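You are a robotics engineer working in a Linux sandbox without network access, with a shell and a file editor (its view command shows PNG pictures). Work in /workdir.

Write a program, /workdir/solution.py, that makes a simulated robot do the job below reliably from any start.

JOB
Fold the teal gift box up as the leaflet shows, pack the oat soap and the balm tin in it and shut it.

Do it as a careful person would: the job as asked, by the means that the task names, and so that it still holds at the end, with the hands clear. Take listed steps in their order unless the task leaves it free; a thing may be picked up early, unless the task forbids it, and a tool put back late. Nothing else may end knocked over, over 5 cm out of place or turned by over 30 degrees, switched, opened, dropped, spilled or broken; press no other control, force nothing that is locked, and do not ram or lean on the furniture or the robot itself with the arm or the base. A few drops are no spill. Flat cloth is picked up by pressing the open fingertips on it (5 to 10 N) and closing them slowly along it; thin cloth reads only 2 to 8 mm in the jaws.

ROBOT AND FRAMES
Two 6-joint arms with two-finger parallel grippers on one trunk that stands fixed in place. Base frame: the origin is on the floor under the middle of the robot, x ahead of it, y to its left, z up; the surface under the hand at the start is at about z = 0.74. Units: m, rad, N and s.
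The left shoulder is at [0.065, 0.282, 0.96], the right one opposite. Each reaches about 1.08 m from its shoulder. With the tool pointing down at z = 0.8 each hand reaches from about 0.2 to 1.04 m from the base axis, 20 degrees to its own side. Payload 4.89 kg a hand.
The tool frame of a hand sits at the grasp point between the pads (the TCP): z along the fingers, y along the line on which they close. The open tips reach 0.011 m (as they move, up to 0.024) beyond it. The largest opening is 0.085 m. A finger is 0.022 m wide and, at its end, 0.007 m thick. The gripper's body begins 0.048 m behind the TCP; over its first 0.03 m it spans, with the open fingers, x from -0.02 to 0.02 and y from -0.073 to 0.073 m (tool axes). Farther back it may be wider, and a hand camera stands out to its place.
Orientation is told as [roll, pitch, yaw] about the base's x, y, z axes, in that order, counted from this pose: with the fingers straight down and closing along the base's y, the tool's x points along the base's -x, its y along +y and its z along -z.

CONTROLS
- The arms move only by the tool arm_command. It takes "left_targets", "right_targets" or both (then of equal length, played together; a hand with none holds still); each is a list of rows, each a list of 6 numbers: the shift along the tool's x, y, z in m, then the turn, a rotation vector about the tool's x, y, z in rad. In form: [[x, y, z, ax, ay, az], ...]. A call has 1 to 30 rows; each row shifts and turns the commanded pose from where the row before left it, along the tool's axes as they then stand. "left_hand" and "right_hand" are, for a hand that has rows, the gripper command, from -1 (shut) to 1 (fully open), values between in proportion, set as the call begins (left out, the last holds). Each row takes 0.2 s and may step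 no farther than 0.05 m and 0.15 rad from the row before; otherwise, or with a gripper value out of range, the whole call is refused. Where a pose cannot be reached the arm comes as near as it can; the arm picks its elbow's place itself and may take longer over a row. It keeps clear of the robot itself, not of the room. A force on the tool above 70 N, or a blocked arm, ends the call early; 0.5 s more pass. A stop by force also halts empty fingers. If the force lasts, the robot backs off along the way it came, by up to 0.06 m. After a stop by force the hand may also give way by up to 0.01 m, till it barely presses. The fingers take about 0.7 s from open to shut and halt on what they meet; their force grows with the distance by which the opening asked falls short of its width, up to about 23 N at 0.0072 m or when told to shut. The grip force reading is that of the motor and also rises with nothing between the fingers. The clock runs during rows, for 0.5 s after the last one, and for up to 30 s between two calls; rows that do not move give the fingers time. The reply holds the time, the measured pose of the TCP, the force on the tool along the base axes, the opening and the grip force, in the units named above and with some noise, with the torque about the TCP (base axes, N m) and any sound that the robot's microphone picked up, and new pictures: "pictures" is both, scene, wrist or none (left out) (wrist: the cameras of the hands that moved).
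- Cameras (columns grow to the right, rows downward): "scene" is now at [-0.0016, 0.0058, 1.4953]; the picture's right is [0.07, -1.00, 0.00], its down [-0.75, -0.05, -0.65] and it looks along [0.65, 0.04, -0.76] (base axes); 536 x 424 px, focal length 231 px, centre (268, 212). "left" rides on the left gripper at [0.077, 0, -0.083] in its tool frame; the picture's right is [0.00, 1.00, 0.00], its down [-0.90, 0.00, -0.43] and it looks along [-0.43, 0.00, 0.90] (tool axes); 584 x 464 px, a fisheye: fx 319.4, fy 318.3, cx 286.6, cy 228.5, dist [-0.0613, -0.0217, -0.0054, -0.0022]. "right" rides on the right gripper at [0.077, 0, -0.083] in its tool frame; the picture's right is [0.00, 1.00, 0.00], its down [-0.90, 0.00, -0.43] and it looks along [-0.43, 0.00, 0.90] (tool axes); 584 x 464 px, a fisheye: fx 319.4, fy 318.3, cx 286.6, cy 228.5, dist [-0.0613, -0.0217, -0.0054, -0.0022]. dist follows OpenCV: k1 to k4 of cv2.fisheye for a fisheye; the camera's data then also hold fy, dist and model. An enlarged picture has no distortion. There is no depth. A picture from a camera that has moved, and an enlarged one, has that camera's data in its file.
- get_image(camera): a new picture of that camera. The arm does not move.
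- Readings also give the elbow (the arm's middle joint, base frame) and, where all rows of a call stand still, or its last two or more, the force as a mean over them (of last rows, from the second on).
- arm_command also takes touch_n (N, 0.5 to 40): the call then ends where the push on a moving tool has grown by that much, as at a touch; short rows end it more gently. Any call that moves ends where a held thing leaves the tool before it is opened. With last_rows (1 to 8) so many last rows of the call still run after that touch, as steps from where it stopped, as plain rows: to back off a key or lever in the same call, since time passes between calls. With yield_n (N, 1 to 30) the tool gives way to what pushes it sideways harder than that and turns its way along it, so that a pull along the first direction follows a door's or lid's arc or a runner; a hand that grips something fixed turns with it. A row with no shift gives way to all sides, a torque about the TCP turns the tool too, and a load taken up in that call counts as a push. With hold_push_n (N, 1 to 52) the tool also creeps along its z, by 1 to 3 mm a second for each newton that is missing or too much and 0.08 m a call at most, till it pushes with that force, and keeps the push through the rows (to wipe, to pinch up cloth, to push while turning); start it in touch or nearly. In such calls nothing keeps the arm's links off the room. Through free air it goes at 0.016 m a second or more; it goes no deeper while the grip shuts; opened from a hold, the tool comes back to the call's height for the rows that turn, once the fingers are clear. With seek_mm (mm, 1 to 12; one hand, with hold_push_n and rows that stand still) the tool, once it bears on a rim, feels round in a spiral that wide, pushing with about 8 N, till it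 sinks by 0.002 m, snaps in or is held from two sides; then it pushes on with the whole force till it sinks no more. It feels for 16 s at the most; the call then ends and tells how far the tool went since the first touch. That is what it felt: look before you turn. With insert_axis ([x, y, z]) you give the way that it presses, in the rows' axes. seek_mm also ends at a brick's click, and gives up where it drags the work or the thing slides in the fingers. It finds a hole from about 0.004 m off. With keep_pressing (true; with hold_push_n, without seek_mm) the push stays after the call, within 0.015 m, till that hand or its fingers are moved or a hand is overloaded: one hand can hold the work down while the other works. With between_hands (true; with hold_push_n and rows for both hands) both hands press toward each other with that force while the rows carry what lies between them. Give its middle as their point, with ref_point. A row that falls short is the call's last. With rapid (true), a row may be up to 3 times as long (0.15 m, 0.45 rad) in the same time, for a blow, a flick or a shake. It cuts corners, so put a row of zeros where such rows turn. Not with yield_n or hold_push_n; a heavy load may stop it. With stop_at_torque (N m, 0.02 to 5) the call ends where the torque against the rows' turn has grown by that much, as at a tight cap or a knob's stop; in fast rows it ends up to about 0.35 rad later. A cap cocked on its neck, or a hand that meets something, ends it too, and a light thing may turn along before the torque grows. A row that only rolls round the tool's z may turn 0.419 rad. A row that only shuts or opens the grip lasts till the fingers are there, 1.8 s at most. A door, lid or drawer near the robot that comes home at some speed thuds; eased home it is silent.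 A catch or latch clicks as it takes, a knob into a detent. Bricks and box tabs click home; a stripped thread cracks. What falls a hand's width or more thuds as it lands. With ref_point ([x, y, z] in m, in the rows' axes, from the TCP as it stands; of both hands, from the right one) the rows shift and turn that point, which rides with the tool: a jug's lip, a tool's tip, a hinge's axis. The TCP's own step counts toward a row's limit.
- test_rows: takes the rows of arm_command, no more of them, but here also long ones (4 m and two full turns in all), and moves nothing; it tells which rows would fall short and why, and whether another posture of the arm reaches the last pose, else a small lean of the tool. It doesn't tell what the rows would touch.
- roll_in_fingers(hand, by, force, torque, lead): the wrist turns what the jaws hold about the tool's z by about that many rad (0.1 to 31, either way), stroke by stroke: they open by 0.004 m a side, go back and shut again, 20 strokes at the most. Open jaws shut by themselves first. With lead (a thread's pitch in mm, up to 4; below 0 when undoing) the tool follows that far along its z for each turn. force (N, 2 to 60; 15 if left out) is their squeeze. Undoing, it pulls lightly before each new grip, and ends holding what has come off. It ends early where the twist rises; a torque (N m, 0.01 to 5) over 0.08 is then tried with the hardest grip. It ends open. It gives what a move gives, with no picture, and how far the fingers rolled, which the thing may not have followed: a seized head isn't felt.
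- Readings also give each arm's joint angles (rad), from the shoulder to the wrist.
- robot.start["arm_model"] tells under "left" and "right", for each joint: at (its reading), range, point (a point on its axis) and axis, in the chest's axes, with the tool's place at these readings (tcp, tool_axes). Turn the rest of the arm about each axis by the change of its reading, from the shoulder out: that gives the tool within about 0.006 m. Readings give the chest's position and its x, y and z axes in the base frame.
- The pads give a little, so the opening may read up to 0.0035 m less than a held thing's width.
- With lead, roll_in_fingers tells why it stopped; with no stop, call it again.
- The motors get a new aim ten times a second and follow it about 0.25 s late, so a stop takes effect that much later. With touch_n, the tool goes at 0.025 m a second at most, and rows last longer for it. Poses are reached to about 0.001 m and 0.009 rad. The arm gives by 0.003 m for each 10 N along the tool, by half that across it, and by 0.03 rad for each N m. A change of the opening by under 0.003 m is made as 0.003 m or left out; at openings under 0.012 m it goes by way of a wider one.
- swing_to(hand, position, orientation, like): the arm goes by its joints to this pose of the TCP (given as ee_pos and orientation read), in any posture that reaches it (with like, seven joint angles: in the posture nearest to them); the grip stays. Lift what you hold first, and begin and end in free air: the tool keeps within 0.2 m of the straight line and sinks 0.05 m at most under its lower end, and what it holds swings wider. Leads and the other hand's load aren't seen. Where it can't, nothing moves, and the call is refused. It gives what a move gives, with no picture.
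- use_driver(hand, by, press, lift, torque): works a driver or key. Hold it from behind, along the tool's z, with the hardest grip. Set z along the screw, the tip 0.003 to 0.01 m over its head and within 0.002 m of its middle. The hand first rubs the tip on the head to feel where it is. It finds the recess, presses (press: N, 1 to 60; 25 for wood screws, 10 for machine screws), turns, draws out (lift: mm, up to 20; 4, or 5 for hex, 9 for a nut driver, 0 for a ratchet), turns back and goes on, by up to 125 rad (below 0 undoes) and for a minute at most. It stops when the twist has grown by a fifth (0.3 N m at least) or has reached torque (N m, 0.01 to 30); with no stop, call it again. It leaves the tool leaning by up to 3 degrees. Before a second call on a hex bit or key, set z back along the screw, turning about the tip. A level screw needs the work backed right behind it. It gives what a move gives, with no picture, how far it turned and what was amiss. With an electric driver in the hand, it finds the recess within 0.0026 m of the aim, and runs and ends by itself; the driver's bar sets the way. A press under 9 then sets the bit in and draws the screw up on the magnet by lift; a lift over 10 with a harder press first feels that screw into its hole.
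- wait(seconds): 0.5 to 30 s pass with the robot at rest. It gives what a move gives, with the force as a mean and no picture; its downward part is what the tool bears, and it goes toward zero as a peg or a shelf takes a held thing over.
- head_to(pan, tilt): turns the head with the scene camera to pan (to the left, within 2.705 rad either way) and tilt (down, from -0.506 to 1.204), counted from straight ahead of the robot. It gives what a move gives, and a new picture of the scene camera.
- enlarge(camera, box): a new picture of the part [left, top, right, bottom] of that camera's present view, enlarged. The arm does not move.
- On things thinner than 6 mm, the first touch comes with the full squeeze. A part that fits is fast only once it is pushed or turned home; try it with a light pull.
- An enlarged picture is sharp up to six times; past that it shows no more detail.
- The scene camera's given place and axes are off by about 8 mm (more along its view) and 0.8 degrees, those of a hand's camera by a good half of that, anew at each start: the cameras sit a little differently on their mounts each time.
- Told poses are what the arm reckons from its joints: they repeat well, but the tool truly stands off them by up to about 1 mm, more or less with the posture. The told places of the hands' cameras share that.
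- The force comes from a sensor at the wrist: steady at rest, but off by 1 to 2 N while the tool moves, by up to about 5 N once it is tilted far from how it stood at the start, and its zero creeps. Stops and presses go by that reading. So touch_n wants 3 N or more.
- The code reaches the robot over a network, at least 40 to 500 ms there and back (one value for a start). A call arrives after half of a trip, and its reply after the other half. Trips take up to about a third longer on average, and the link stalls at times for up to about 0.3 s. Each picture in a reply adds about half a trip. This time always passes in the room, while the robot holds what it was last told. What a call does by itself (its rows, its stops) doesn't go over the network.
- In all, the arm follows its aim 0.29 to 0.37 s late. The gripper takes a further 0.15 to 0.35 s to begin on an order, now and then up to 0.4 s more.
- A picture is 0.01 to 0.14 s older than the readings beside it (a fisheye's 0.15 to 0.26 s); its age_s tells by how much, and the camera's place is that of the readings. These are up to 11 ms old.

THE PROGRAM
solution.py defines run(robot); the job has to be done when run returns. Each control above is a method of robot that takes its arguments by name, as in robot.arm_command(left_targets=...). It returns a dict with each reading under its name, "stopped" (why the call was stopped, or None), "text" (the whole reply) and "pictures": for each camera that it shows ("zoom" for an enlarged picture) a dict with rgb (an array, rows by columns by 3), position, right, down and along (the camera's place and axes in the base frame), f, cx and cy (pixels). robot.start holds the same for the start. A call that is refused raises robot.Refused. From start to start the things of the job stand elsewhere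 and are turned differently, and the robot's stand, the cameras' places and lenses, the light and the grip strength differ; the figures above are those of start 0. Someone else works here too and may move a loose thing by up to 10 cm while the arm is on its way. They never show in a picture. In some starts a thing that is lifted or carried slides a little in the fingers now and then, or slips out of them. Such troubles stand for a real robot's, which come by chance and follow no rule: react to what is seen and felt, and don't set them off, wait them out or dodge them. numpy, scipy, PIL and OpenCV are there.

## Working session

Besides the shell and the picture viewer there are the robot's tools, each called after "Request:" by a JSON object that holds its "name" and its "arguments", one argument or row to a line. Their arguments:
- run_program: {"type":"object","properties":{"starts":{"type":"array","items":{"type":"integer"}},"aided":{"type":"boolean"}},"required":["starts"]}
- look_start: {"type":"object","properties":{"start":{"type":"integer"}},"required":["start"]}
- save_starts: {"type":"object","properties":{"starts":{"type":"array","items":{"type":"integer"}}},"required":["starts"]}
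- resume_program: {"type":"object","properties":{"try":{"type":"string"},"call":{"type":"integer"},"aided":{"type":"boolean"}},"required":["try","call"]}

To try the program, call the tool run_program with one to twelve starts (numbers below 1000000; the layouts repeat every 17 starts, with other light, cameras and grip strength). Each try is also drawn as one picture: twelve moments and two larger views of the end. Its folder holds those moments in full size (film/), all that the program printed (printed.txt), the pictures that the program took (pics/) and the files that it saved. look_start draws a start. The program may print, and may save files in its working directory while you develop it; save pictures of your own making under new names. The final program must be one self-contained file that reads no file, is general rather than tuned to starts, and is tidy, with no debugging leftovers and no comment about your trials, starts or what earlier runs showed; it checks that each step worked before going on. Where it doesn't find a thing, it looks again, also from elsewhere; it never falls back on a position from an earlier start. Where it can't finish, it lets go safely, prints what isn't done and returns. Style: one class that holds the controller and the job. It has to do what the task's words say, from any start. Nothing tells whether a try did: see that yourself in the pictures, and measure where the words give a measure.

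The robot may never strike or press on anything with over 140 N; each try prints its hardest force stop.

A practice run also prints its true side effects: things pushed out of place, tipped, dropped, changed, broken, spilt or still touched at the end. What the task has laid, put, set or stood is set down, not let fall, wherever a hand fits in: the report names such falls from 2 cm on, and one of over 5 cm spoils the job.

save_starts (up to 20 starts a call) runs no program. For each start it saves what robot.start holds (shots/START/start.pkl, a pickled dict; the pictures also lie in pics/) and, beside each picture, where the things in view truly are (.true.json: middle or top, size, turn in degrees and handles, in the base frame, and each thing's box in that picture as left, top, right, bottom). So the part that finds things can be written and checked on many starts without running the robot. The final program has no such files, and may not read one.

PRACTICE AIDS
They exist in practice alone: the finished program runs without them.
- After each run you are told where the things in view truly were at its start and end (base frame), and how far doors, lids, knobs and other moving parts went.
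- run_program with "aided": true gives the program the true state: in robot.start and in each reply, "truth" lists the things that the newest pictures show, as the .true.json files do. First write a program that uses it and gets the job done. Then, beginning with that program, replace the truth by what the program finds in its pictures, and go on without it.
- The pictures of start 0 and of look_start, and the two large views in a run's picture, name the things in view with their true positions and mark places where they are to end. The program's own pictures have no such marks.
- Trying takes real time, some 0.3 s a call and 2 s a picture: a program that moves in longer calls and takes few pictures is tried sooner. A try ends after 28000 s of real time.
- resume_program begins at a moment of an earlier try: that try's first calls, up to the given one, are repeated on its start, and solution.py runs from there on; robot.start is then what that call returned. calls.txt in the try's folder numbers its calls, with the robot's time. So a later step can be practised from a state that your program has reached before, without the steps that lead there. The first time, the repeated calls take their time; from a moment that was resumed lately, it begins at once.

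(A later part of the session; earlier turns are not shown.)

```bash
cd /workdir; ls dev; wc -l dev/main.py
```

```text
bias.py
dry.py
e1.py
e10.py
e11.py
e12.py
e13.py
e14.py
e15.py
e16.py
e17.py
e18.py
e19.py
e2.py
e20.py
e21.py
e22.py
e23.py
e24.py
e25.py
e3.py
e4.py
e5.py
e6.py
e7.py
e8.py
e9.py
ed.py
geo.py
job.py
job_old.py
lay.py
lg.sh
lib.py
m1.py
m2.py
main.py
main_c5.py
mk.py
mk.sh
o2.py
o3.py
o4.py
opt.py
p1.py
rp.py
sh.py
sp.py
t1.py
t2.py
t3.py
t4.py
t5.py
t6.py
vis.py
wrap.py
x1.txt
1192 dev/main.py
```

```bash
cd /workdir/dev; sed -n 1,420p main.py
```

```text
"""Folds the teal gift box, packs the oat soap and the balm tin in it and shuts it.

Lengths are in mm and angles in degrees. A place is (x, y, yaw) on the table, in the base frame.
The box frame has X to the right, Y toward the lid and Z up from the table; the table frame
has its origin on the near edge. Hand poses are written for the right hand and mirrored for the left.
"""
import re
from contextlib import suppress

import cv2
import numpy as np
from scipy.optimize import least_squares
from scipy.spatial.transform import Rotation

X, Y, Z = np.eye(3)
RIGHT, LEFT = 1, -1
HAND = {RIGHT: 'right', LEFT: 'left'}
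DOWN = np.diag([-1.0, 1.0, -1.0])
CARD = 3.0
BALANCE = np.array([0.0, 53.0, 0.0])  # the flat blank's centre, in the box frame
BLANK_RADIUS = 245
PRESS_SPOTS = [(side * x, y, 0) for side in HAND for x, y in ((50, -25), (125, 0), (185, 0), (45, 160), (30, 240))]
WORK_PLACE = np.array([0.0, 75.0, 0.0])  # of the box while it is folded, in the table frame
ARM_BASE, ARM_REACH = (60, -420), 880
EAR_FOLDED = 68
SOAP, TIN = 'oat soap', 'balm tin'
ITEM_WIDTH = {SOAP: 46, TIN: 48}
ITEM_HEIGHT = 19
SOAP_LENGTH, LABEL_LENGTH = 74, 33


class Trouble(Exception):
    """A move went wrong; the step may be tried again."""


class Unfinished(Exception):
    """The job cannot go on."""


def vec(*values):
    return np.array(values, float)


def cos_sin(angle):
    return np.cos(np.radians(angle)), np.sin(np.radians(angle))


def turn(axis, angle):
    return Rotation.from_rotvec(np.radians(angle) * axis).as_matrix()


def wrap(angle, period=360):
    return (angle + period / 2) % period - period / 2


def within(place, inner):
    """The place that `inner` names in the frame of `place`."""
    return place + turn(Z, place[2]) @ inner


def relative(place, other):
    """`other` as seen from the frame of `place`."""
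    x, y, yaw = turn(Z, -place[2]) @ (other - place)
    return vec(x, y, wrap(yaw))


def gap_to_path(point, corners):
    gaps = []
    for a, b in zip(corners, corners[1:]):
        share = np.clip((point - a) @ (b - a) / ((b - a) @ (b - a) + 1e-9), 0, 1)
        gaps.append(np.linalg.norm(point - a - share * (b - a)))
    return min(gaps)


# The blank

def box_panels():
    """name: (parent, a point on its crease, the crease's axis, its outline), all in the flat blank."""
    def whole(half):
        return half + [(-x, y) for x, y in half[::-1]]

    panels = {
        'base': (None, (0, 0), X, whole([(93, -54), (93, 54)])),
        'front wall': ('base', (0, -54), -X, whole([(90, -116.7), (90, -54)])),
        'back wall': ('base', (0, 54), X, whole([(90, 54), (90, 117)])),
        'lid': ('back wall', (0, 117), X, whole([(82, 117), (82, 221.5)])),
        'flap': ('lid', (0, 221.5), X, whole([(77.6, 221.5), (77.6, 260), (71, 275), (60, 279)])),
    }
    ear = [(90, 57), (135, 57), (139.3, 61), (139.3, 99.5), (114.5, 113.2), (90, 114.5)]
    wing = [(82, 120), (97, 123.5), (112, 133), (127, 150), (136, 169), (136, 197), (82, 216)]
    for side, hand in HAND.items():
        for name, parent, outline in (
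                ('front ear', 'front wall', [(x, -y) for x, y in ear[::-1]]),
                ('back ear', 'back wall', ear),
                ('outer wall', 'base', [(93.3, -55.3), (156.3, -55.3), (156.3, 55.3), (93.3, 55.3)]),
                ('wall top', f'{hand} outer wall', [(156.3, -51.2), (163, -51.2), (163, 51.2), (156.3, 51.2)]),
                ('inner wall', f'{hand} wall top', [(163, -51), (224, -48.2), (224, 48.2), (163, 51)]),
                ('wing', 'lid', wing)):
            corners = [(side * x, y) for x, y in outline[::side]]
            panels[f'{hand} {name}'] = (parent, (side * outline[0][0], 0), -side * Y, corners)
    return panels


PANELS = box_panels()


def panel_borders():
    """For each panel the lines (nx, ny, d) of its borders: a point is inside where all nx x + ny y < d."""
    lines = np.zeros((len(PANELS), 8, 3))
    lines[..., 2] = 1
    for index, (*_, outline) in enumerate(PANELS.values()):
        corners = np.array(outline, float)
        sides = np.roll(corners, -1, 0) - corners
        normals = sides[:, ::-1] * (1, -1) / np.linalg.norm(sides, axis=1, keepdims=True)
        lines[index, :len(corners)] = np.c_[normals, (normals * corners).sum(1)]
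    return lines


BORDERS = panel_borders()


def outline_samples():
    """Points along all borders: their panel, place, outward normal, and crease (-1 on a cut edge)."""
    samples = []
    for index, (*_, outline) in enumerate(PANELS.values()):
        corners = np.array(outline, float)
        for a, b, line in zip(corners, np.roll(corners, -1, 0), BORDERS[index]):
            count = int(np.linalg.norm(b - a) / 4)
            for share in (np.arange(count) + .5) / max(count, 1):
                point = a + share * (b - a)
                beyond = (BORDERS[..., :2] @ (point + line[:2]) < BORDERS[..., 2]).all(1)
                crease = max(index, beyond.argmax()) if beyond.any() else -1
                samples.append((index, (*point, 0), (*line[:2], 0), crease))
    return [np.array(column) for column in zip(*samples)]


SAMPLE_PANEL, SAMPLE_POINT, SAMPLE_OUT, SAMPLE_CREASE = outline_samples()


def panel_frames(folds):
    """Rotations and shifts that take each panel from the flat blank to the box frame."""
    frames = {None: (np.eye(3), Z * CARD / 2)}
    for name, (parent, point, axis, _) in PANELS.items():
        rotation, shift = frames[parent]
        if folds[name]:
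            fold, pivot = turn(axis, folds[name]), vec(*point, 0)
            rotation, shift = rotation @ fold, shift + rotation @ (pivot - fold @ pivot)
        frames[name] = rotation, shift
    return [np.array(column) for column in zip(*(frames[name] for name in PANELS))]


# Hand poses: each is (place of the TCP, tool axes)

def tool(camera, lean=0, toward=0):
    """Fingers down with the camera at this bearing, then the wrist leant toward another bearing."""
    c, s = cos_sin(toward)
    return turn(vec(-s, c, 0), lean) @ turn(Z, camera - 180) @ DOWN


def tip_reach(width):
    """How far the fingertips stand beyond the TCP at this opening."""
    return np.sqrt(57 ** 2 - (width / 2 - 5.5) ** 2) - 32.7


def at_tip(point, axes, width=0):
    return vec(*point) - axes[:, 2] * tip_reach(width), axes


def at_pad(point, axes, width, out, depth=0):
    """The pad of the finger that lies toward `out` is at the point, `depth` behind its tip."""
    finger = np.sign(axes[:, 1] @ out)
    return vec(*point) - axes @ vec(0, finger * width / 2, tip_reach(width) - depth), axes


def touching(point, axes, normal, lowest=None):
    """The shut fingertips rest with their foremost corner on a face; `lowest` is their least height."""
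    corners = np.array([(a * x, b * y, z) for x, y, z in ((11, 7, 0), (7.5, 13, -7))
                        for a in (1, -1) for b in (1, -1)]) @ axes.T
    heights = corners @ normal
    weights = np.exp((heights.min() - heights) / 1.5)
    contact = weights @ corners / weights.sum()
    tip = vec(*point) - contact + normal * (contact @ normal - heights.min())
    if lowest is not None:
        tip[2] = lowest - corners[:, 2].min()
    return at_tip(tip, axes)


def shifted(pose, x=0, y=0, z=0):
    return pose[0] + (x, y, z), pose[1]


def drawn_back(pose, distance):
    return pose[0] - pose[1][:, 2] * distance, pose[1]


def mirrored(pose):
    return pose[0] * (-1, 1, 1), np.diag([-1.0, 1, 1]) @ pose[1] @ np.diag([1.0, -1, 1])


def stations_along(poses, step, spin):
    """The poses, with as many between them as keep each step and turn within the limits."""
    stations = poses[:1]
    for (point, axes), (goal, goal_axes) in zip(poses, poses[1:]):
        twist = Rotation.from_matrix(axes.T @ goal_axes).as_rotvec()
        count = int(max(np.linalg.norm(goal - point) / step, np.degrees(np.linalg.norm(twist)) / spin) - 1e-6) + 1
        stations += [(point + (goal - point) * share, axes @ Rotation.from_rotvec(twist * share).as_matrix())
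                     for share in np.arange(1, count + 1) / count]
    return stations


def rows_along(stations):
    return [np.r_[axes.T @ (goal - point) / 1000, Rotation.from_matrix(axes.T @ goal_axes).as_rotvec()].tolist()
            for (point, axes), (goal, goal_axes) in zip(stations, stations[1:])]


def on_wall(x, y, out, radius, angle):
    """A point on the outer face of a wall that is creased at (x, y) and lay flat toward `out`."""
    c, s = cos_sin(angle)
    return vec(x, y, CARD / 2) + radius * (c * out + s * Z) + CARD / 2 * (s * out - c * Z)


def flap_crease(x, lid):
    c, s = cos_sin(lid)
    return vec(x, 54 - 104.5 * s, 64.5 + 104.5 * c)


class GiftBoxJob:
    def __init__(self, robot):
        self.robot = robot
        self.reading = robot.start
        self.aim = {side: self.measured(side) for side in HAND}
        self.scene = robot.start['pictures']['scene']
        self.camera_error = {name: np.zeros(6) for name in ('scene', 'left', 'right')}
        self.clicks = 0
        self.height = 740.0
        self.table = vec(450, 0, -90)
        self.box = None
        self.folds = dict.fromkeys(PANELS, 0.0)
        self.items = {}
        self.parked = set()
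        self.pinching = None
        self.carrying = None

    # Moving

    def call(self, control, **arguments):
        reply = getattr(self.robot, control)(**arguments)
        if 'left_ee_pos' in reply:
            self.reading = reply
        self.clicks += str(reply.get('heard', '')).count('click')
        return reply

    def wait(self, seconds):
        self.call('wait', seconds=seconds)

    def measured(self, side):
        axes = Rotation.from_euler('xyz', self.reading[f'{HAND[side]}_orientation']).as_matrix() @ DOWN
        return vec(*self.reading[f'{HAND[side]}_ee_pos']) * 1000, axes

    def opening(self, side):
        return self.reading[f'{HAND[side]}_grip_width'] * 1000

    def to_base(self, side, pose, frame):
        point, axes = pose if side == RIGHT else mirrored(pose)
        yaw = turn(Z, frame[2])
        return vec(*frame[:2], self.height) + yaw @ point, yaw @ axes

    def to_frame(self, side, pose, frame):
        yaw = turn(Z, -frame[2])
        pose = yaw @ (pose[0] - vec(*frame[:2], self.height)), yaw @ pose[1]
        return pose if side == RIGHT else mirrored(pose)

    def drive(self, paths, width=None, step=40, spin=7.5, **options):
        """Drives hands through base-frame poses, listed by side; returns whether a touch ended the move."""
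        self.parked -= set(paths)
        ahead = {side: stations_along([self.aim[side], *poses], step, spin)[1:] for side, poses in paths.items()}
        while count := min(max(map(len, ahead.values())), 30):
            for side, stations in ahead.items():
                stretch = ([self.aim[side]] + stations + paths[side][-1:] * count)[:count + 1]
                self.aim[side] = stretch[-1]
                options[f'{HAND[side]}_targets'] = rows_along(stretch)
                if width is not None:
                    options[f'{HAND[side]}_hand'] = width / 42.5 - 1
            stopped = self.call('arm_command', **options)['stopped']
            if stopped or any(np.linalg.norm(self.measured(side)[0] - self.aim[side][0]) > 16 for side in paths):
                self.aim.update({side: self.measured(side) for side in paths})
                # Card that slides off a finger is reported like a lost load; with nothing held, the move goes on.
                slid_off = re.search(r'row (\d+).*left the tool', stopped or '')
                if slid_off and not set(paths) & {self.carrying, self.pinching}:
                    rest = {side: stations[int(slid_off[1]) - 1:] or paths[side][-1:] for side, stations in ahead.items()}
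                    return self.drive(rest, width, step, spin, **options)
                if stopped and not slid_off and 'touch_n' in options:
                    return True
                raise Trouble(f'a hand fell short: {stopped or "out of reach"}')
            ahead = {side: stations[count:] for side, stations in ahead.items()}
        return False

    def go(self, side, poses, **options):
        return self.drive({side: poses}, **options)

    def move(self, side, *poses, frame=None, **options):
        """Drives a hand through poses given in the box frame, or in another one."""
        frame = self.box if frame is None else frame
        return self.go(side, [self.to_base(side, pose, frame) for pose in poses], **options)

    def settle(self, *sides):
        """Lets hands come to rest in free air and reckons their further moves from where they then are."""
        self.wait(.5)
        self.aim.update({side: self.measured(side) for side in sides})

    def approach(self, side, *poses, **options):
        self.move(side, *poses, **options)
        self.settle(side)

    def here(self, side):
        return self.to_frame(side, self.aim[side], self.box)

    def grip(self, side, width):
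        self.go(side, [self.aim[side]] * 4, width=width)

    def rest(self, side):
        """A hand's pose beside the work, out of the scene camera's way."""
        return self.to_base(side, (vec(310, 30, 200), tool(-60)), self.table)

    def park(self, side, *by_way_of):
        if side not in self.parked:
            self.go(side, [self.to_base(side, pose, self.box) for pose in by_way_of] + [self.rest(side)])
            self.parked.add(side)

    def withdraw(self):
        """Sets down what is carried, lets go, and takes both hands clear."""
        for side in sorted(set(HAND) - self.parked, key=lambda side: side == self.pinching):
            if side == self.carrying and self.opening(side) > 30:
                self.go(side, [shifted(self.aim[side], z=self.height + 18 - self.aim[side][0][2])], touch_n=4)
            if side in (self.carrying, self.pinching):
                self.carrying = self.pinching = None
            self.go(side, [self.measured(side)] * 4, width=min(self.opening(side) + 12, 85))
            clear = drawn_back(self.aim[side], 70)
            with suppress(Trouble):
                self.go(side, [clear, shifted(clear, z=max(0, self.height + 200 - clear[0][2]))], step=20)
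            self.park(side)

    # Seeing

    def picture(self, camera, reply):
        shot = dict(reply['pictures'].get('zoom') or reply['pictures'][camera], camera=camera)
        shot['eye'] = vec(*shot['position']) * 1000
        shot['axes'] = np.array([shot['right'], shot['down'], shot['along']], float).T
        red, green, blue = cv2.split(cv2.GaussianBlur(shot['rgb'].astype(np.float32), (0, 0), .7))
        total = red + green + blue + 30
        teal = (np.minimum(green, blue) - red) / total
        warmth = (red - blue) / total
        dark = total < .3 * np.percentile(total, 75)
        shot['edges'] = cv2.merge([teal, red, np.log(green + 6)])
        shot['box'] = (teal > .12).astype(np.float32) - (warmth > .07)
        shot[TIN] = np.maximum((np.minimum(red, blue) - green + (blue - green) / 4) / total, 0)
        other = dark | (teal > .02) | (cv2.dilate(shot[TIN], np.ones((5, 5))) > .05)
        shot[SOAP] = np.where(other, 0, warmth - np.median(warmth[warmth > .05])).astype(np.float32)
        return shot

    def hand_view(self, side):
        self.settle(side)
        return self.picture(HAND[side], self.call('get_image', camera=HAND[side]))

    def scene_view(self, points):
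        """An enlarged scene picture that just holds the given points."""
        lens = dict(self.scene, camera='scene', eye=vec(*self.scene['position']) * 1000,
                    axes=np.array([self.scene[axis] for axis in ('right', 'down', 'along')], float).T)
        pixels = self.project(lens, points)
        size = vec(*self.scene['rgb'].shape[1::-1])
        half = size * min(max(np.ptp(pixels, axis=0) / size), .98) / 2
        centre = np.clip((pixels.min(0) + pixels.max(0)) / 2, half, size - half)
        window = np.r_[centre - half, centre + half].round().astype(int).tolist()
        return self.picture('scene', self.call('enlarge', camera='scene', box=window))

    def project(self, shot, points):
        error = self.camera_error[shot['camera']]
        local = ((points - shot['eye']) @ shot['axes'] - error[:3]) @ turn(error[3:], 1)
        if shot.get('model') == 'fisheye':
            radius = np.hypot(local[..., 0], local[..., 1]) + 1e-9
            angle = np.arctan2(radius, local[..., 2])
            scale = angle * np.polyval([*shot['dist'][::-1], 1], np.minimum(angle, 1.2) ** 2) / radius
        else:
            scale = 1 / np.maximum(local[..., 2], 1)
        return local[..., :2] * scale[..., None] * (shot['f'], shot.get('fy', shot['f'])) + (shot['cx'], shot['cy'])

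    def best_match(self, shot, layer, level, centre, reach, cell, yaws, draw):
        """Slides a drawn pattern over the picture, seen from above at a level; returns (score, place).

        draw(place) lists (value, corners) of convex solids, the later ones drawn over the earlier.
        """
        def cells(corners):
            """Where the corners appear on the level plane, in cells from the centre."""
            rays = corners - shot['eye']
            seen = shot['eye'] + rays * (self.height + level - shot['eye'][2]) / np.minimum(rays[:, 2:], -1)
            return (seen[:, :2] - centre) / cell

        drawings = [[(value, cells(corners)) for value, corners in draw(vec(*centre, yaw))] for yaw in yaws]
        half = int(max(np.abs(corners).max() for drawing in drawings for _, corners in drawing)) + 7
        slack = int(reach / cell)
        offsets = np.arange(-half - slack, half + slack + 1) * cell
        xs, ys = np.meshgrid(centre[0] + offsets, centre[1] + offsets)
        pixels = self.project(shot, np.dstack([xs, ys, np.full(xs.shape, self.height + level)]))
        view = cv2.remap(shot[layer], pixels.astype(np.float32), None, cv2.INTER_LINEAR)
        best = -np.inf, None
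        for yaw, drawing in zip(yaws, drawings):
            pattern = np.zeros((2 * half + 1,) * 2, np.float32)
            for value, corners in drawing:
                cv2.fillConvexPoly(pattern, cv2.convexHull(np.int32((corners + half) * 16)), value, shift=4)
            energy = (pattern ** 2).sum()
            scores = cv2.matchTemplate(view, pattern, cv2.TM_CCORR) / energy
            if layer != 'box':
                near = cv2.dilate(np.float32(pattern != 0), None, iterations=int(6 / cell))
                scores /= np.sqrt(np.maximum(cv2.matchTemplate(view * view, near, cv2.TM_CCORR) / energy, .25))
                coloured = np.maximum(pattern, 0)
                scores *= np.clip(4 * cv2.matchTemplate(view, coloured, cv2.TM_CCORR) / (coloured ** 2).sum(), 0, 1)
            _, score, _, cell_found = cv2.minMaxLoc(scores)
            if score > best[0]:
                best = score, vec(*(centre + (vec(*cell_found) - slack) * cell), yaw)
        return best
```

```bash
cd /workdir/dev; sed -n 420,800p main.py
```

```text
        return best

    def placed(self, place, points):
        return points @ turn(Z, place[2]).T + (*place[:2], self.height)

    def panel_corners(self, place):
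        return [self.placed(place, np.c_[outline, np.zeros(len(outline))] @ rotation.T + shift)
                for (*_, outline), rotation, shift in zip(PANELS.values(), *panel_frames(self.folds))]

    def search_box(self, shot, centre, reach, yaws):
        """The place where the box's silhouette covers most teal, and the share that it covers."""
        return self.best_match(shot, 'box', CARD, centre, reach, 4, yaws,
                               lambda place: [(1, corners) for corners in self.panel_corners(place)])

    def outline(self, shot, samples):
        """Where these samples lie, on the face toward the camera; also their panels' axes."""
        rotations, shifts = panel_frames(self.folds)
        axes = (turn(Z, self.box[2]) @ rotations)[SAMPLE_PANEL[samples]]
        points = np.einsum('nij,nj->ni', axes, SAMPLE_POINT[samples])
        points += self.placed(self.box, shifts)[SAMPLE_PANEL[samples]]
        facing = np.sign(((shot['eye'] - points) * axes[:, :, 2]).sum(1, keepdims=True))
        return points + axes[:, :, 2] * facing * CARD / 2, axes

    def visible_samples(self, shot):
        """The samples on cut edges and folded creases that no other panel hides."""
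        angles = vec(*self.folds.values())
        samples = np.flatnonzero((SAMPLE_CREASE < 0) | (angles[SAMPLE_CREASE] > 25))
        rotations, shifts = panel_frames(self.folds)
        origin, yaw = self.placed(self.box, 0 * Z), turn(Z, self.box[2])
        points = ((self.outline(shot, samples)[0] - origin) @ yaw - shifts[:, None]) @ rotations
        rays = ((shot['eye'] - origin) @ yaw - shifts[:, None]) @ rotations - points
        rays /= np.linalg.norm(rays, axis=2, keepdims=True)
        distance = -points[..., 2] / (rays[..., 2] + 1e-9)
        hits = (points + rays * distance[..., None])[..., :2]
        inside = (hits @ BORDERS[..., :2].transpose(0, 2, 1) < BORDERS[:, None, :, 2] + 1).all(2)
        return samples[~(inside & (distance > 4)).any(0)]

    def find_edges(self, shot, reach):
        """Seeks the end of the teal across the outline; returns samples, pixels, normals and offsets."""
        samples = self.visible_samples(shot)
        points, axes = self.outline(shot, samples)
        out = np.einsum('nij,nj->ni', axes, SAMPLE_OUT[samples])
        pixels = self.project(shot, points)
        normals = (self.project(shot, points + np.cross(axes[:, :, 2], out)) - pixels)[:, ::-1] * (1, -1)
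        normals *= np.sign((normals * (self.project(shot, points + out) - pixels)).sum(1, keepdims=True))
        normals /= np.linalg.norm(normals, axis=1, keepdims=True) + 1e-9
        steps = np.arange(-reach - 2, reach + 2.1, .5)
        grid = pixels[:, None] + steps[:, None] * normals[:, None]
        teal, red, shade = cv2.split(cv2.remap(shot['edges'], grid.astype(np.float32), None, cv2.INTER_LINEAR))
        rise = (red[:, 6:-2] - red[:, 2:-6]) / 20
        change = np.abs(shade[:, 6:-2] - shade[:, 2:-6]) / .15
        lasting = np.abs(shade[:, 8:] - shade[:, :-8]) > .25
        strength = np.where(teal[:, 7:-1] < .07, rise, change * lasting * (teal[:, 8:] > .1)) * (teal[:, :-8] > .1)
        peaks = (strength > 1) & (strength >= np.roll(strength, 1, 1)) & (strength >= np.roll(strength, -1, 1))
        peaks[:, [0, -1]] = False
        distances = np.where(peaks, np.abs(steps[4:-4]), np.inf)
        offsets = np.where(peaks.any(1), steps[4:-4][distances.argmin(1)], np.nan)
        return samples, pixels + offsets[:, None] * normals, normals, offsets

    def agreement(self, shot, reach=3):
        """How much of the modelled outline the picture bears out, less how much it does not."""
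        offsets = self.find_edges(shot, reach)[3]
        return np.nansum(1 - np.abs(offsets) / reach) - .3 * len(offsets)

    def adjust(self, shots, reaches, cameras=()):
        """Fits the box's place, its folded creases and the named cameras' errors to the pictures."""
        creases = [name for name, angle in self.folds.items() if angle]
        spread = np.r_[[30] * 3, [6] * len(creases), [6, 6, 6, .6, .6, .6] * len(cameras)]
        state = np.concatenate([self.box, [self.folds[name] for name in creases],
                                *(self.camera_error[name] for name in cameras)])
        expected = np.r_[state[:3 + len(creases)], np.zeros(6 * len(cameras))]

        def adopt(values):
            self.box = values[:3].copy()
            self.folds.update(zip(creases, values[3:]))
            self.camera_error.update(zip(cameras, values[3 + len(creases):].reshape(-1, 6)))

        def misfit(values):
            adopt(values)
            gaps = [((self.project(shot, self.outline(shot, samples)[0]) - pixels) * normals).sum(1)
                    for shot, (samples, pixels, normals) in zip(shots, matches)]
            return np.concatenate([np.tanh(np.concatenate(gaps) / softness) * softness, (values - expected) / spread])

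        for reach in reaches:
            softness = reach / 2.5
            matches = []
            for shot in shots:
                *found, offsets = self.find_edges(shot, reach)
                matches.append([column[np.isfinite(offsets)] for column in found])
            state = least_squares(misfit, state, x_scale=spread, ftol=1e-3, max_nfev=8).x
            adopt(state)

    def cover(self, shot):
        """The teal area, less the bare table, within the model's silhouette."""
        mask = np.zeros(shot['box'].shape, np.uint8)
        for corners in self.panel_corners(self.box):
            cv2.fillConvexPoly(mask, cv2.convexHull(np.int32(self.project(shot, corners) * 16)), 1, shift=4)
        distance = (self.placed(self.box, 0 * Z) - shot['eye']) @ shot['axes'][:, 2]
        return cv2.sumElems(shot['box'] * mask)[0] * (distance / shot['f']) ** 2

    def fitness(self, shot, reach=3):
        return self.agreement(shot, reach) + self.cover(shot) / 20

    def scan(self, shot, crease):
        """Sets a crease to the angle that the picture bears out best."""
        def fitness_at(angle):
            self.folds[crease] = angle
            return self.fitness(shot, 6)

        best = max(np.arange(0, 112, 2.0), key=fitness_at)
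        self.folds[crease] = best if best > 8 else 0.0

    def box_view(self):
        points = np.vstack(self.panel_corners(self.box))
        return self.scene_view(np.vstack([points + 35 * way for way in (X, -X, Y, -Y)]))

    def survey(self, *creases):
        """Measures the box's place and folds; the named creases may be far from what is expected."""
        expected = dict(self.folds)
        for reach, swing in ((40, 12), (200, 45), (400, 180)):
            shot = self.box_view() if reach < 100 else self.table_view()
            cover, place = self.search_box(shot, self.box[:2], reach, self.box[2] + np.arange(-swing, swing + 1, 3))
            starts = [self.box, place]
            if reach > 100:
                self.box = place
                shot = self.box_view()
                starts = [self.search_box(shot, place[:2], 40, place[2] + np.arange(-6, 7, 2))[1]]
            fits = []
            for start in starts:
                self.box, self.folds = start, dict(expected)
                for crease in creases:
                    self.scan(shot, crease)
                self.adjust([shot], (8, 4, 3))
                fits.append((self.fitness(shot), self.box, self.folds))
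            _, self.box, self.folds = max(fits, key=lambda fit: fit[0])
            if self.agreement(shot) > 20:
                return
            self.folds = dict(expected)
        raise Unfinished('the box is not to be seen')

    def table_view(self):
        return self.scene_view(self.placed(self.table, np.array([(x, y, 0) for x in (-520, 520) for y in (0, 550)])))

    def item_drawing(self, item, place):
        """The item as solids, valued as they show in its colour layer."""
        def block(length, *levels):
            return self.placed(place, np.array([(x * length / 2, y * ITEM_WIDTH[SOAP] / 2, z)
                                                for x in (1, -1) for y in (1, -1) for z in levels]))

        if item == SOAP:
            return [(.13, block(SOAP_LENGTH, 0, ITEM_HEIGHT)), (-.16, block(LABEL_LENGTH, 0, ITEM_HEIGHT))]
        rim = np.array([(*cos_sin(angle), 0) for angle in range(0, 360, 20)]) * ITEM_WIDTH[TIN] / 2
        return [(.12, self.placed(place, np.vstack([rim, rim + Z * ITEM_HEIGHT])))]

    def spot(self, item, shot, centre, reach):
        """Seeks an item round a point of the table; notes its place and tells whether it was seen."""
        def match(centre, reach, cell, yaws):
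            return self.best_match(shot, item, ITEM_HEIGHT, centre, reach, cell, yaws if item == SOAP else [0],
                                   lambda place: self.item_drawing(item, place))

        place = match(centre, reach, 3, np.arange(0, 180, 12))[1]
        score, place = match(place[:2], 12, 1, place[2] + np.arange(-10, 11, 2))
        if score > .5:
            self.items[item] = place
        return score > .5

    def seek(self, item):
        """Looks for an item from the head, then from each hand held over its half of the table."""
        middle = within(self.table, vec(0, 250, 0))[:2]
        if self.spot(item, self.table_view(), middle, 540):
            return
        for depth in (60, 220):
            for side in HAND:
                self.move(side, (vec(330, depth, 280), tool(-90)), frame=self.table, width=85)
                seen = self.spot(item, self.hand_view(side), within(self.table, vec(side * 300, depth + 50, 0))[:2], 320)
                self.park(side)
                if seen:
                    return
        raise Unfinished(f'the {item} is not to be seen')

    def check_still(self):
        """Makes sure, with a hand about to come down on the box, that it has not been moved."""
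        shot = self.box_view()
        covers = [self.search_box(shot, self.box[:2], reach, [self.box[2]])[0] for reach in (4, 120)]
        if covers[1] > covers[0] + .04:
            raise Trouble('the box has moved')

    # Getting ready

    def feel_table(self):
        """Finds the table's near edge and its height with a fingertip of each hand."""
        ahead = vec(0, 0, -90)
        start, touches, heights = 390, [], []
        for side in (LEFT, RIGHT):
            def feel(*points, **options):
                poses = [at_tip((380, depth, level), tool(-90)) for depth, level in points]
                return self.move(side, *poses, frame=ahead, width=0, **options)

            feel((start, 150), (start, 15))
            while feel((start, -10), touch_n=4, step=3):
                feel((start, 15), (start - 50, 15))
                start -= 50
            if not feel((800, -10), touch_n=4, step=3):
                raise Unfinished('there is no table ahead')
            touches.append(self.measured(side)[0][:2] + (11, 0))
            depth = touches[-1][0]
            feel((depth - 25, -10), (depth - 25, 20), (depth + 16, 20), (depth + 16, 8))
            feel((depth + 16, -10), touch_n=4, step=1.5)
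            heights.append(self.measured(side)[0][2] - tip_reach(0))
            feel((depth + 16, 170))
            start = depth - 50
        across = touches[1] - touches[0]
        self.table = vec(*np.mean(touches, 0), np.degrees(np.arctan2(across[1], across[0])))
        self.height = np.mean(heights)

    def look_round(self):
        self.scene = self.call('head_to', pan=0, tilt=.87)['pictures']['scene']
        shot = self.table_view()
        for item in ITEM_WIDTH:
            self.spot(item, shot, within(self.table, vec(0, 250, 0))[:2], 540)
        self.feel_table()
        for side in HAND:
            self.park(side)

    def calibrate(self):
        """Finds the flat blank and fits, from views of it, how the three cameras truly sit."""
        known = dict(self.camera_error)
        for _ in range(3):
            shots = []
            for side in HAND:
                for x, y, camera in ((90, 60, -90), (60, 130, 10)):
                    self.move(side, (vec(x, y, 170), tool(camera)), frame=self.table, width=85)
                    shots.append(self.hand_view(side))
                self.park(side)
            self.box = self.search_box(self.table_view(), within(self.table, vec(0, 200, 0))[:2], 400, range(0, 360, 5))[1]
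            scene = self.box_view()
            as_seen = self.search_box(scene, self.box[:2], 40, self.box[2] + np.arange(-6, 7))[1]
            self.box = self.search_box(shots[0], as_seen[:2], 60, as_seen[2] + np.arange(-4, 5))[1]
            self.adjust(shots, (24, 16, 8, 4), ('left', 'right'))
            shift = vec(*(self.box - as_seen)[:2], 0) @ scene['axes']
            self.camera_error['scene'] = self.camera_error['scene'] + np.r_[shift, 0, 0, 0]
            self.adjust(shots + [scene], (16, 10, 5, 3), tuple(self.camera_error))
            if self.agreement(scene) > 50 and min(map(self.agreement, shots)) > -60:
                return
            self.camera_error = dict(known)
        raise Unfinished('the cameras do not agree on where the blank is')

    # The soap and the tin

    def item_grip(self, item, place, side):
        """The pose, in the table frame, in which a hand holds the item at this place."""
        x, y, yaw = relative(self.table, place)
        camera = wrap(side * yaw + 90, 180) - 90 if item == SOAP else -90
        return at_tip((side * x, y, 7), tool(camera, 15, camera), ITEM_WIDTH[item])

    def holds(self, side, item):
        return abs(self.opening(side) - ITEM_WIDTH[item] + 1) < 3.5

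    def take(self, item):
        """Grips an item, having looked at it from close by; returns the hand's side and its pose."""
        for _ in range(6):
            if item not in self.items:
                self.seek(item)
            expected = self.items.pop(item)
            side = RIGHT if relative(self.table, expected)[0] > 0 else LEFT
            self.park(-side)
            self.move(side, shifted(self.item_grip(item, expected, side), z=90), frame=self.table, width=82)
            if not self.spot(item, self.hand_view(side), expected[:2], 130):
                self.park(side)
            elif np.linalg.norm(self.items[item][:2] - expected[:2]) < 25:
                pose = self.item_grip(item, self.items.pop(item), side)
                self.move(side, shifted(pose, z=40), frame=self.table)
                if not self.move(side, pose, frame=self.table, touch_n=8):
                    self.grip(side, ITEM_WIDTH[item] - 8)
                    if self.holds(side, item):
                        self.carrying = side
                        return side, pose
                self.grip(side, 82)
                self.move(side, shifted(pose, z=90), frame=self.table)
                self.park(side)
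        raise Trouble(f'the {item} could not be gripped')

    def blank_route(self):
        """The way of the blank's centre to where it can turn freely, in the table frame."""
        x, y, _ = relative(self.table, within(self.box, BALANCE))
        return [vec(x, y), vec(x, 105), vec(0, 105)]

    def is_aside(self, point):
        return abs(point[0]) > 355 and gap_to_path(point, self.blank_route()) > BLANK_RADIUS + 60

    def set_aside(self, item):
        """Moves an item out of the room that the blank and the hands need."""
        for _ in range(4):
            if item not in self.items:
                self.seek(item)
            if self.is_aside(relative(self.table, self.items[item])[:2]):
                return
            try:
                side, pose = self.take(item)
                now = pose[0][:2] * (side, 1)
                others = [relative(self.table, place)[:2] for place in self.items.values()]
                spots = [vec(side * x, y) for x in range(380, 501, 20) for y in range(80, 241, 20)]
                spots = [spot for spot in spots if self.is_aside(spot - (side * 20, 0))
                         and all(np.linalg.norm(spot - other) > 130 for other in others)]
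                spot = min(spots or [vec(side * 500, 200)], key=lambda spot: np.linalg.norm(spot - now))
                there = shifted(pose, *((spot - now) * (side, 1)))
                self.move(side, shifted(pose, z=9), shifted(there, z=9), frame=self.table, step=20)
                self.move(side, there, frame=self.table, touch_n=4)
                self.carrying = None
                self.grip(side, 75)
                self.move(side, shifted(there, z=90), frame=self.table)
                self.spot(item, self.hand_view(side), within(self.table, vec(*spot, 0))[:2], 130)
                self.park(side)
            except Trouble as trouble:
                self.recover(trouble)
        raise Unfinished(f'the {item} is in the way')

    # Holding and moving the box

    def press_down(self, poses, depth, width=0):
        """Brings fingertips down on the card at these poses, listed by side, and presses by a depth."""
        def at_height(height):
            return {side: [shifted(self.to_base(side, pose, self.box), z=height)] for side, pose in poses.items()}

        self.drive(at_height(100), width=width)
        self.settle(*poses)
        self.check_still()
        self.drive(at_height(8), step=30)
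        self.drive(at_height(-depth), step=4)

    def lift_off(self, *sides):
        self.drive({side: [shifted(self.aim[side], z=12)] for side in sides}, step=6)
        self.drive({side: [shifted(self.aim[side], z=130), self.rest(side)] for side in sides})
        self.parked.update(sides)

    def places_toward(self, goal, share=1.0):
        """Close-set places by which the box goes this share of the way to a goal in the table frame."""
        centre = within(self.box, BALANCE)
        change = within(within(self.table, goal), BALANCE) - centre
        change = vec(*change[:2], wrap(change[2])) * share
        count = int(max(np.linalg.norm(change[:2]) / 9, abs(change[2]) / 3)) + 1
        return [within(centre + change * part, -BALANCE) for part in np.linspace(0, 1, count + 1)]

    def is_at(self, goal, gap, twist):
        x, y, yaw = relative(within(self.table, goal), self.box)
        return np.hypot(x, y) < gap and abs(yaw) < twist

    def press_tracks(self, places):
        """For each hand the track of a spot on the blank, the two as far apart as table and reach allow."""
        tracks = {side: [] for side in HAND}
        for spot in PRESS_SPOTS:
            track = np.array([within(place, vec(*spot))[:2] for place in places])
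            for side in HAND:
                if (min(relative(self.table, vec(*point, 0))[1] for point in track) > 30
                        and np.linalg.norm(track - vec(*ARM_BASE) * (1, side), axis=1).max() < ARM_REACH):
                    tracks[side].append(track)
        pairs = [(min(left[:, 1] - right[:, 1]), {LEFT: left, RIGHT: right})
                 for left in tracks[LEFT] for right in tracks[RIGHT]]
        return max(pairs, key=lambda pair: pair[0], default=(0, None))

    def drag(self, goal):
        """One stroke of both hands that slides the flat blank toward a goal; it turns only where it has room."""
        x, depth, yaw = relative(self.table, within(self.box, BALANCE))
        if depth > 140:
            goal = within(vec(x, 110, yaw), -BALANCE)
        for share in (1.15, .9, .7, .5, .3, .15):
            places = self.places_toward(goal, share)
            spread, tracks = self.press_tracks(places)
            if spread > 150 and len(places) < 24:
                break
        else:
            raise Unfinished('the blank is out of reach')
        axes = turn(Z, self.table[2]) @ tool(-90, 15, -90)
        paths = {side: [at_tip((*point, self.height + CARD + 3), axes) for point in track]
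                 for side, track in tracks.items()}
        self.press_down({side: self.to_frame(side, path[0], self.box) for side, path in paths.items()}, 6)
        self.drive({side: [shifted(pose, z=-6) for pose in path[1:]] for side, path in paths.items()})
        self.box = places[int(.85 * (len(places) - 1))]
        self.lift_off(*HAND)

    def bring(self, goal, gap, twist):
```

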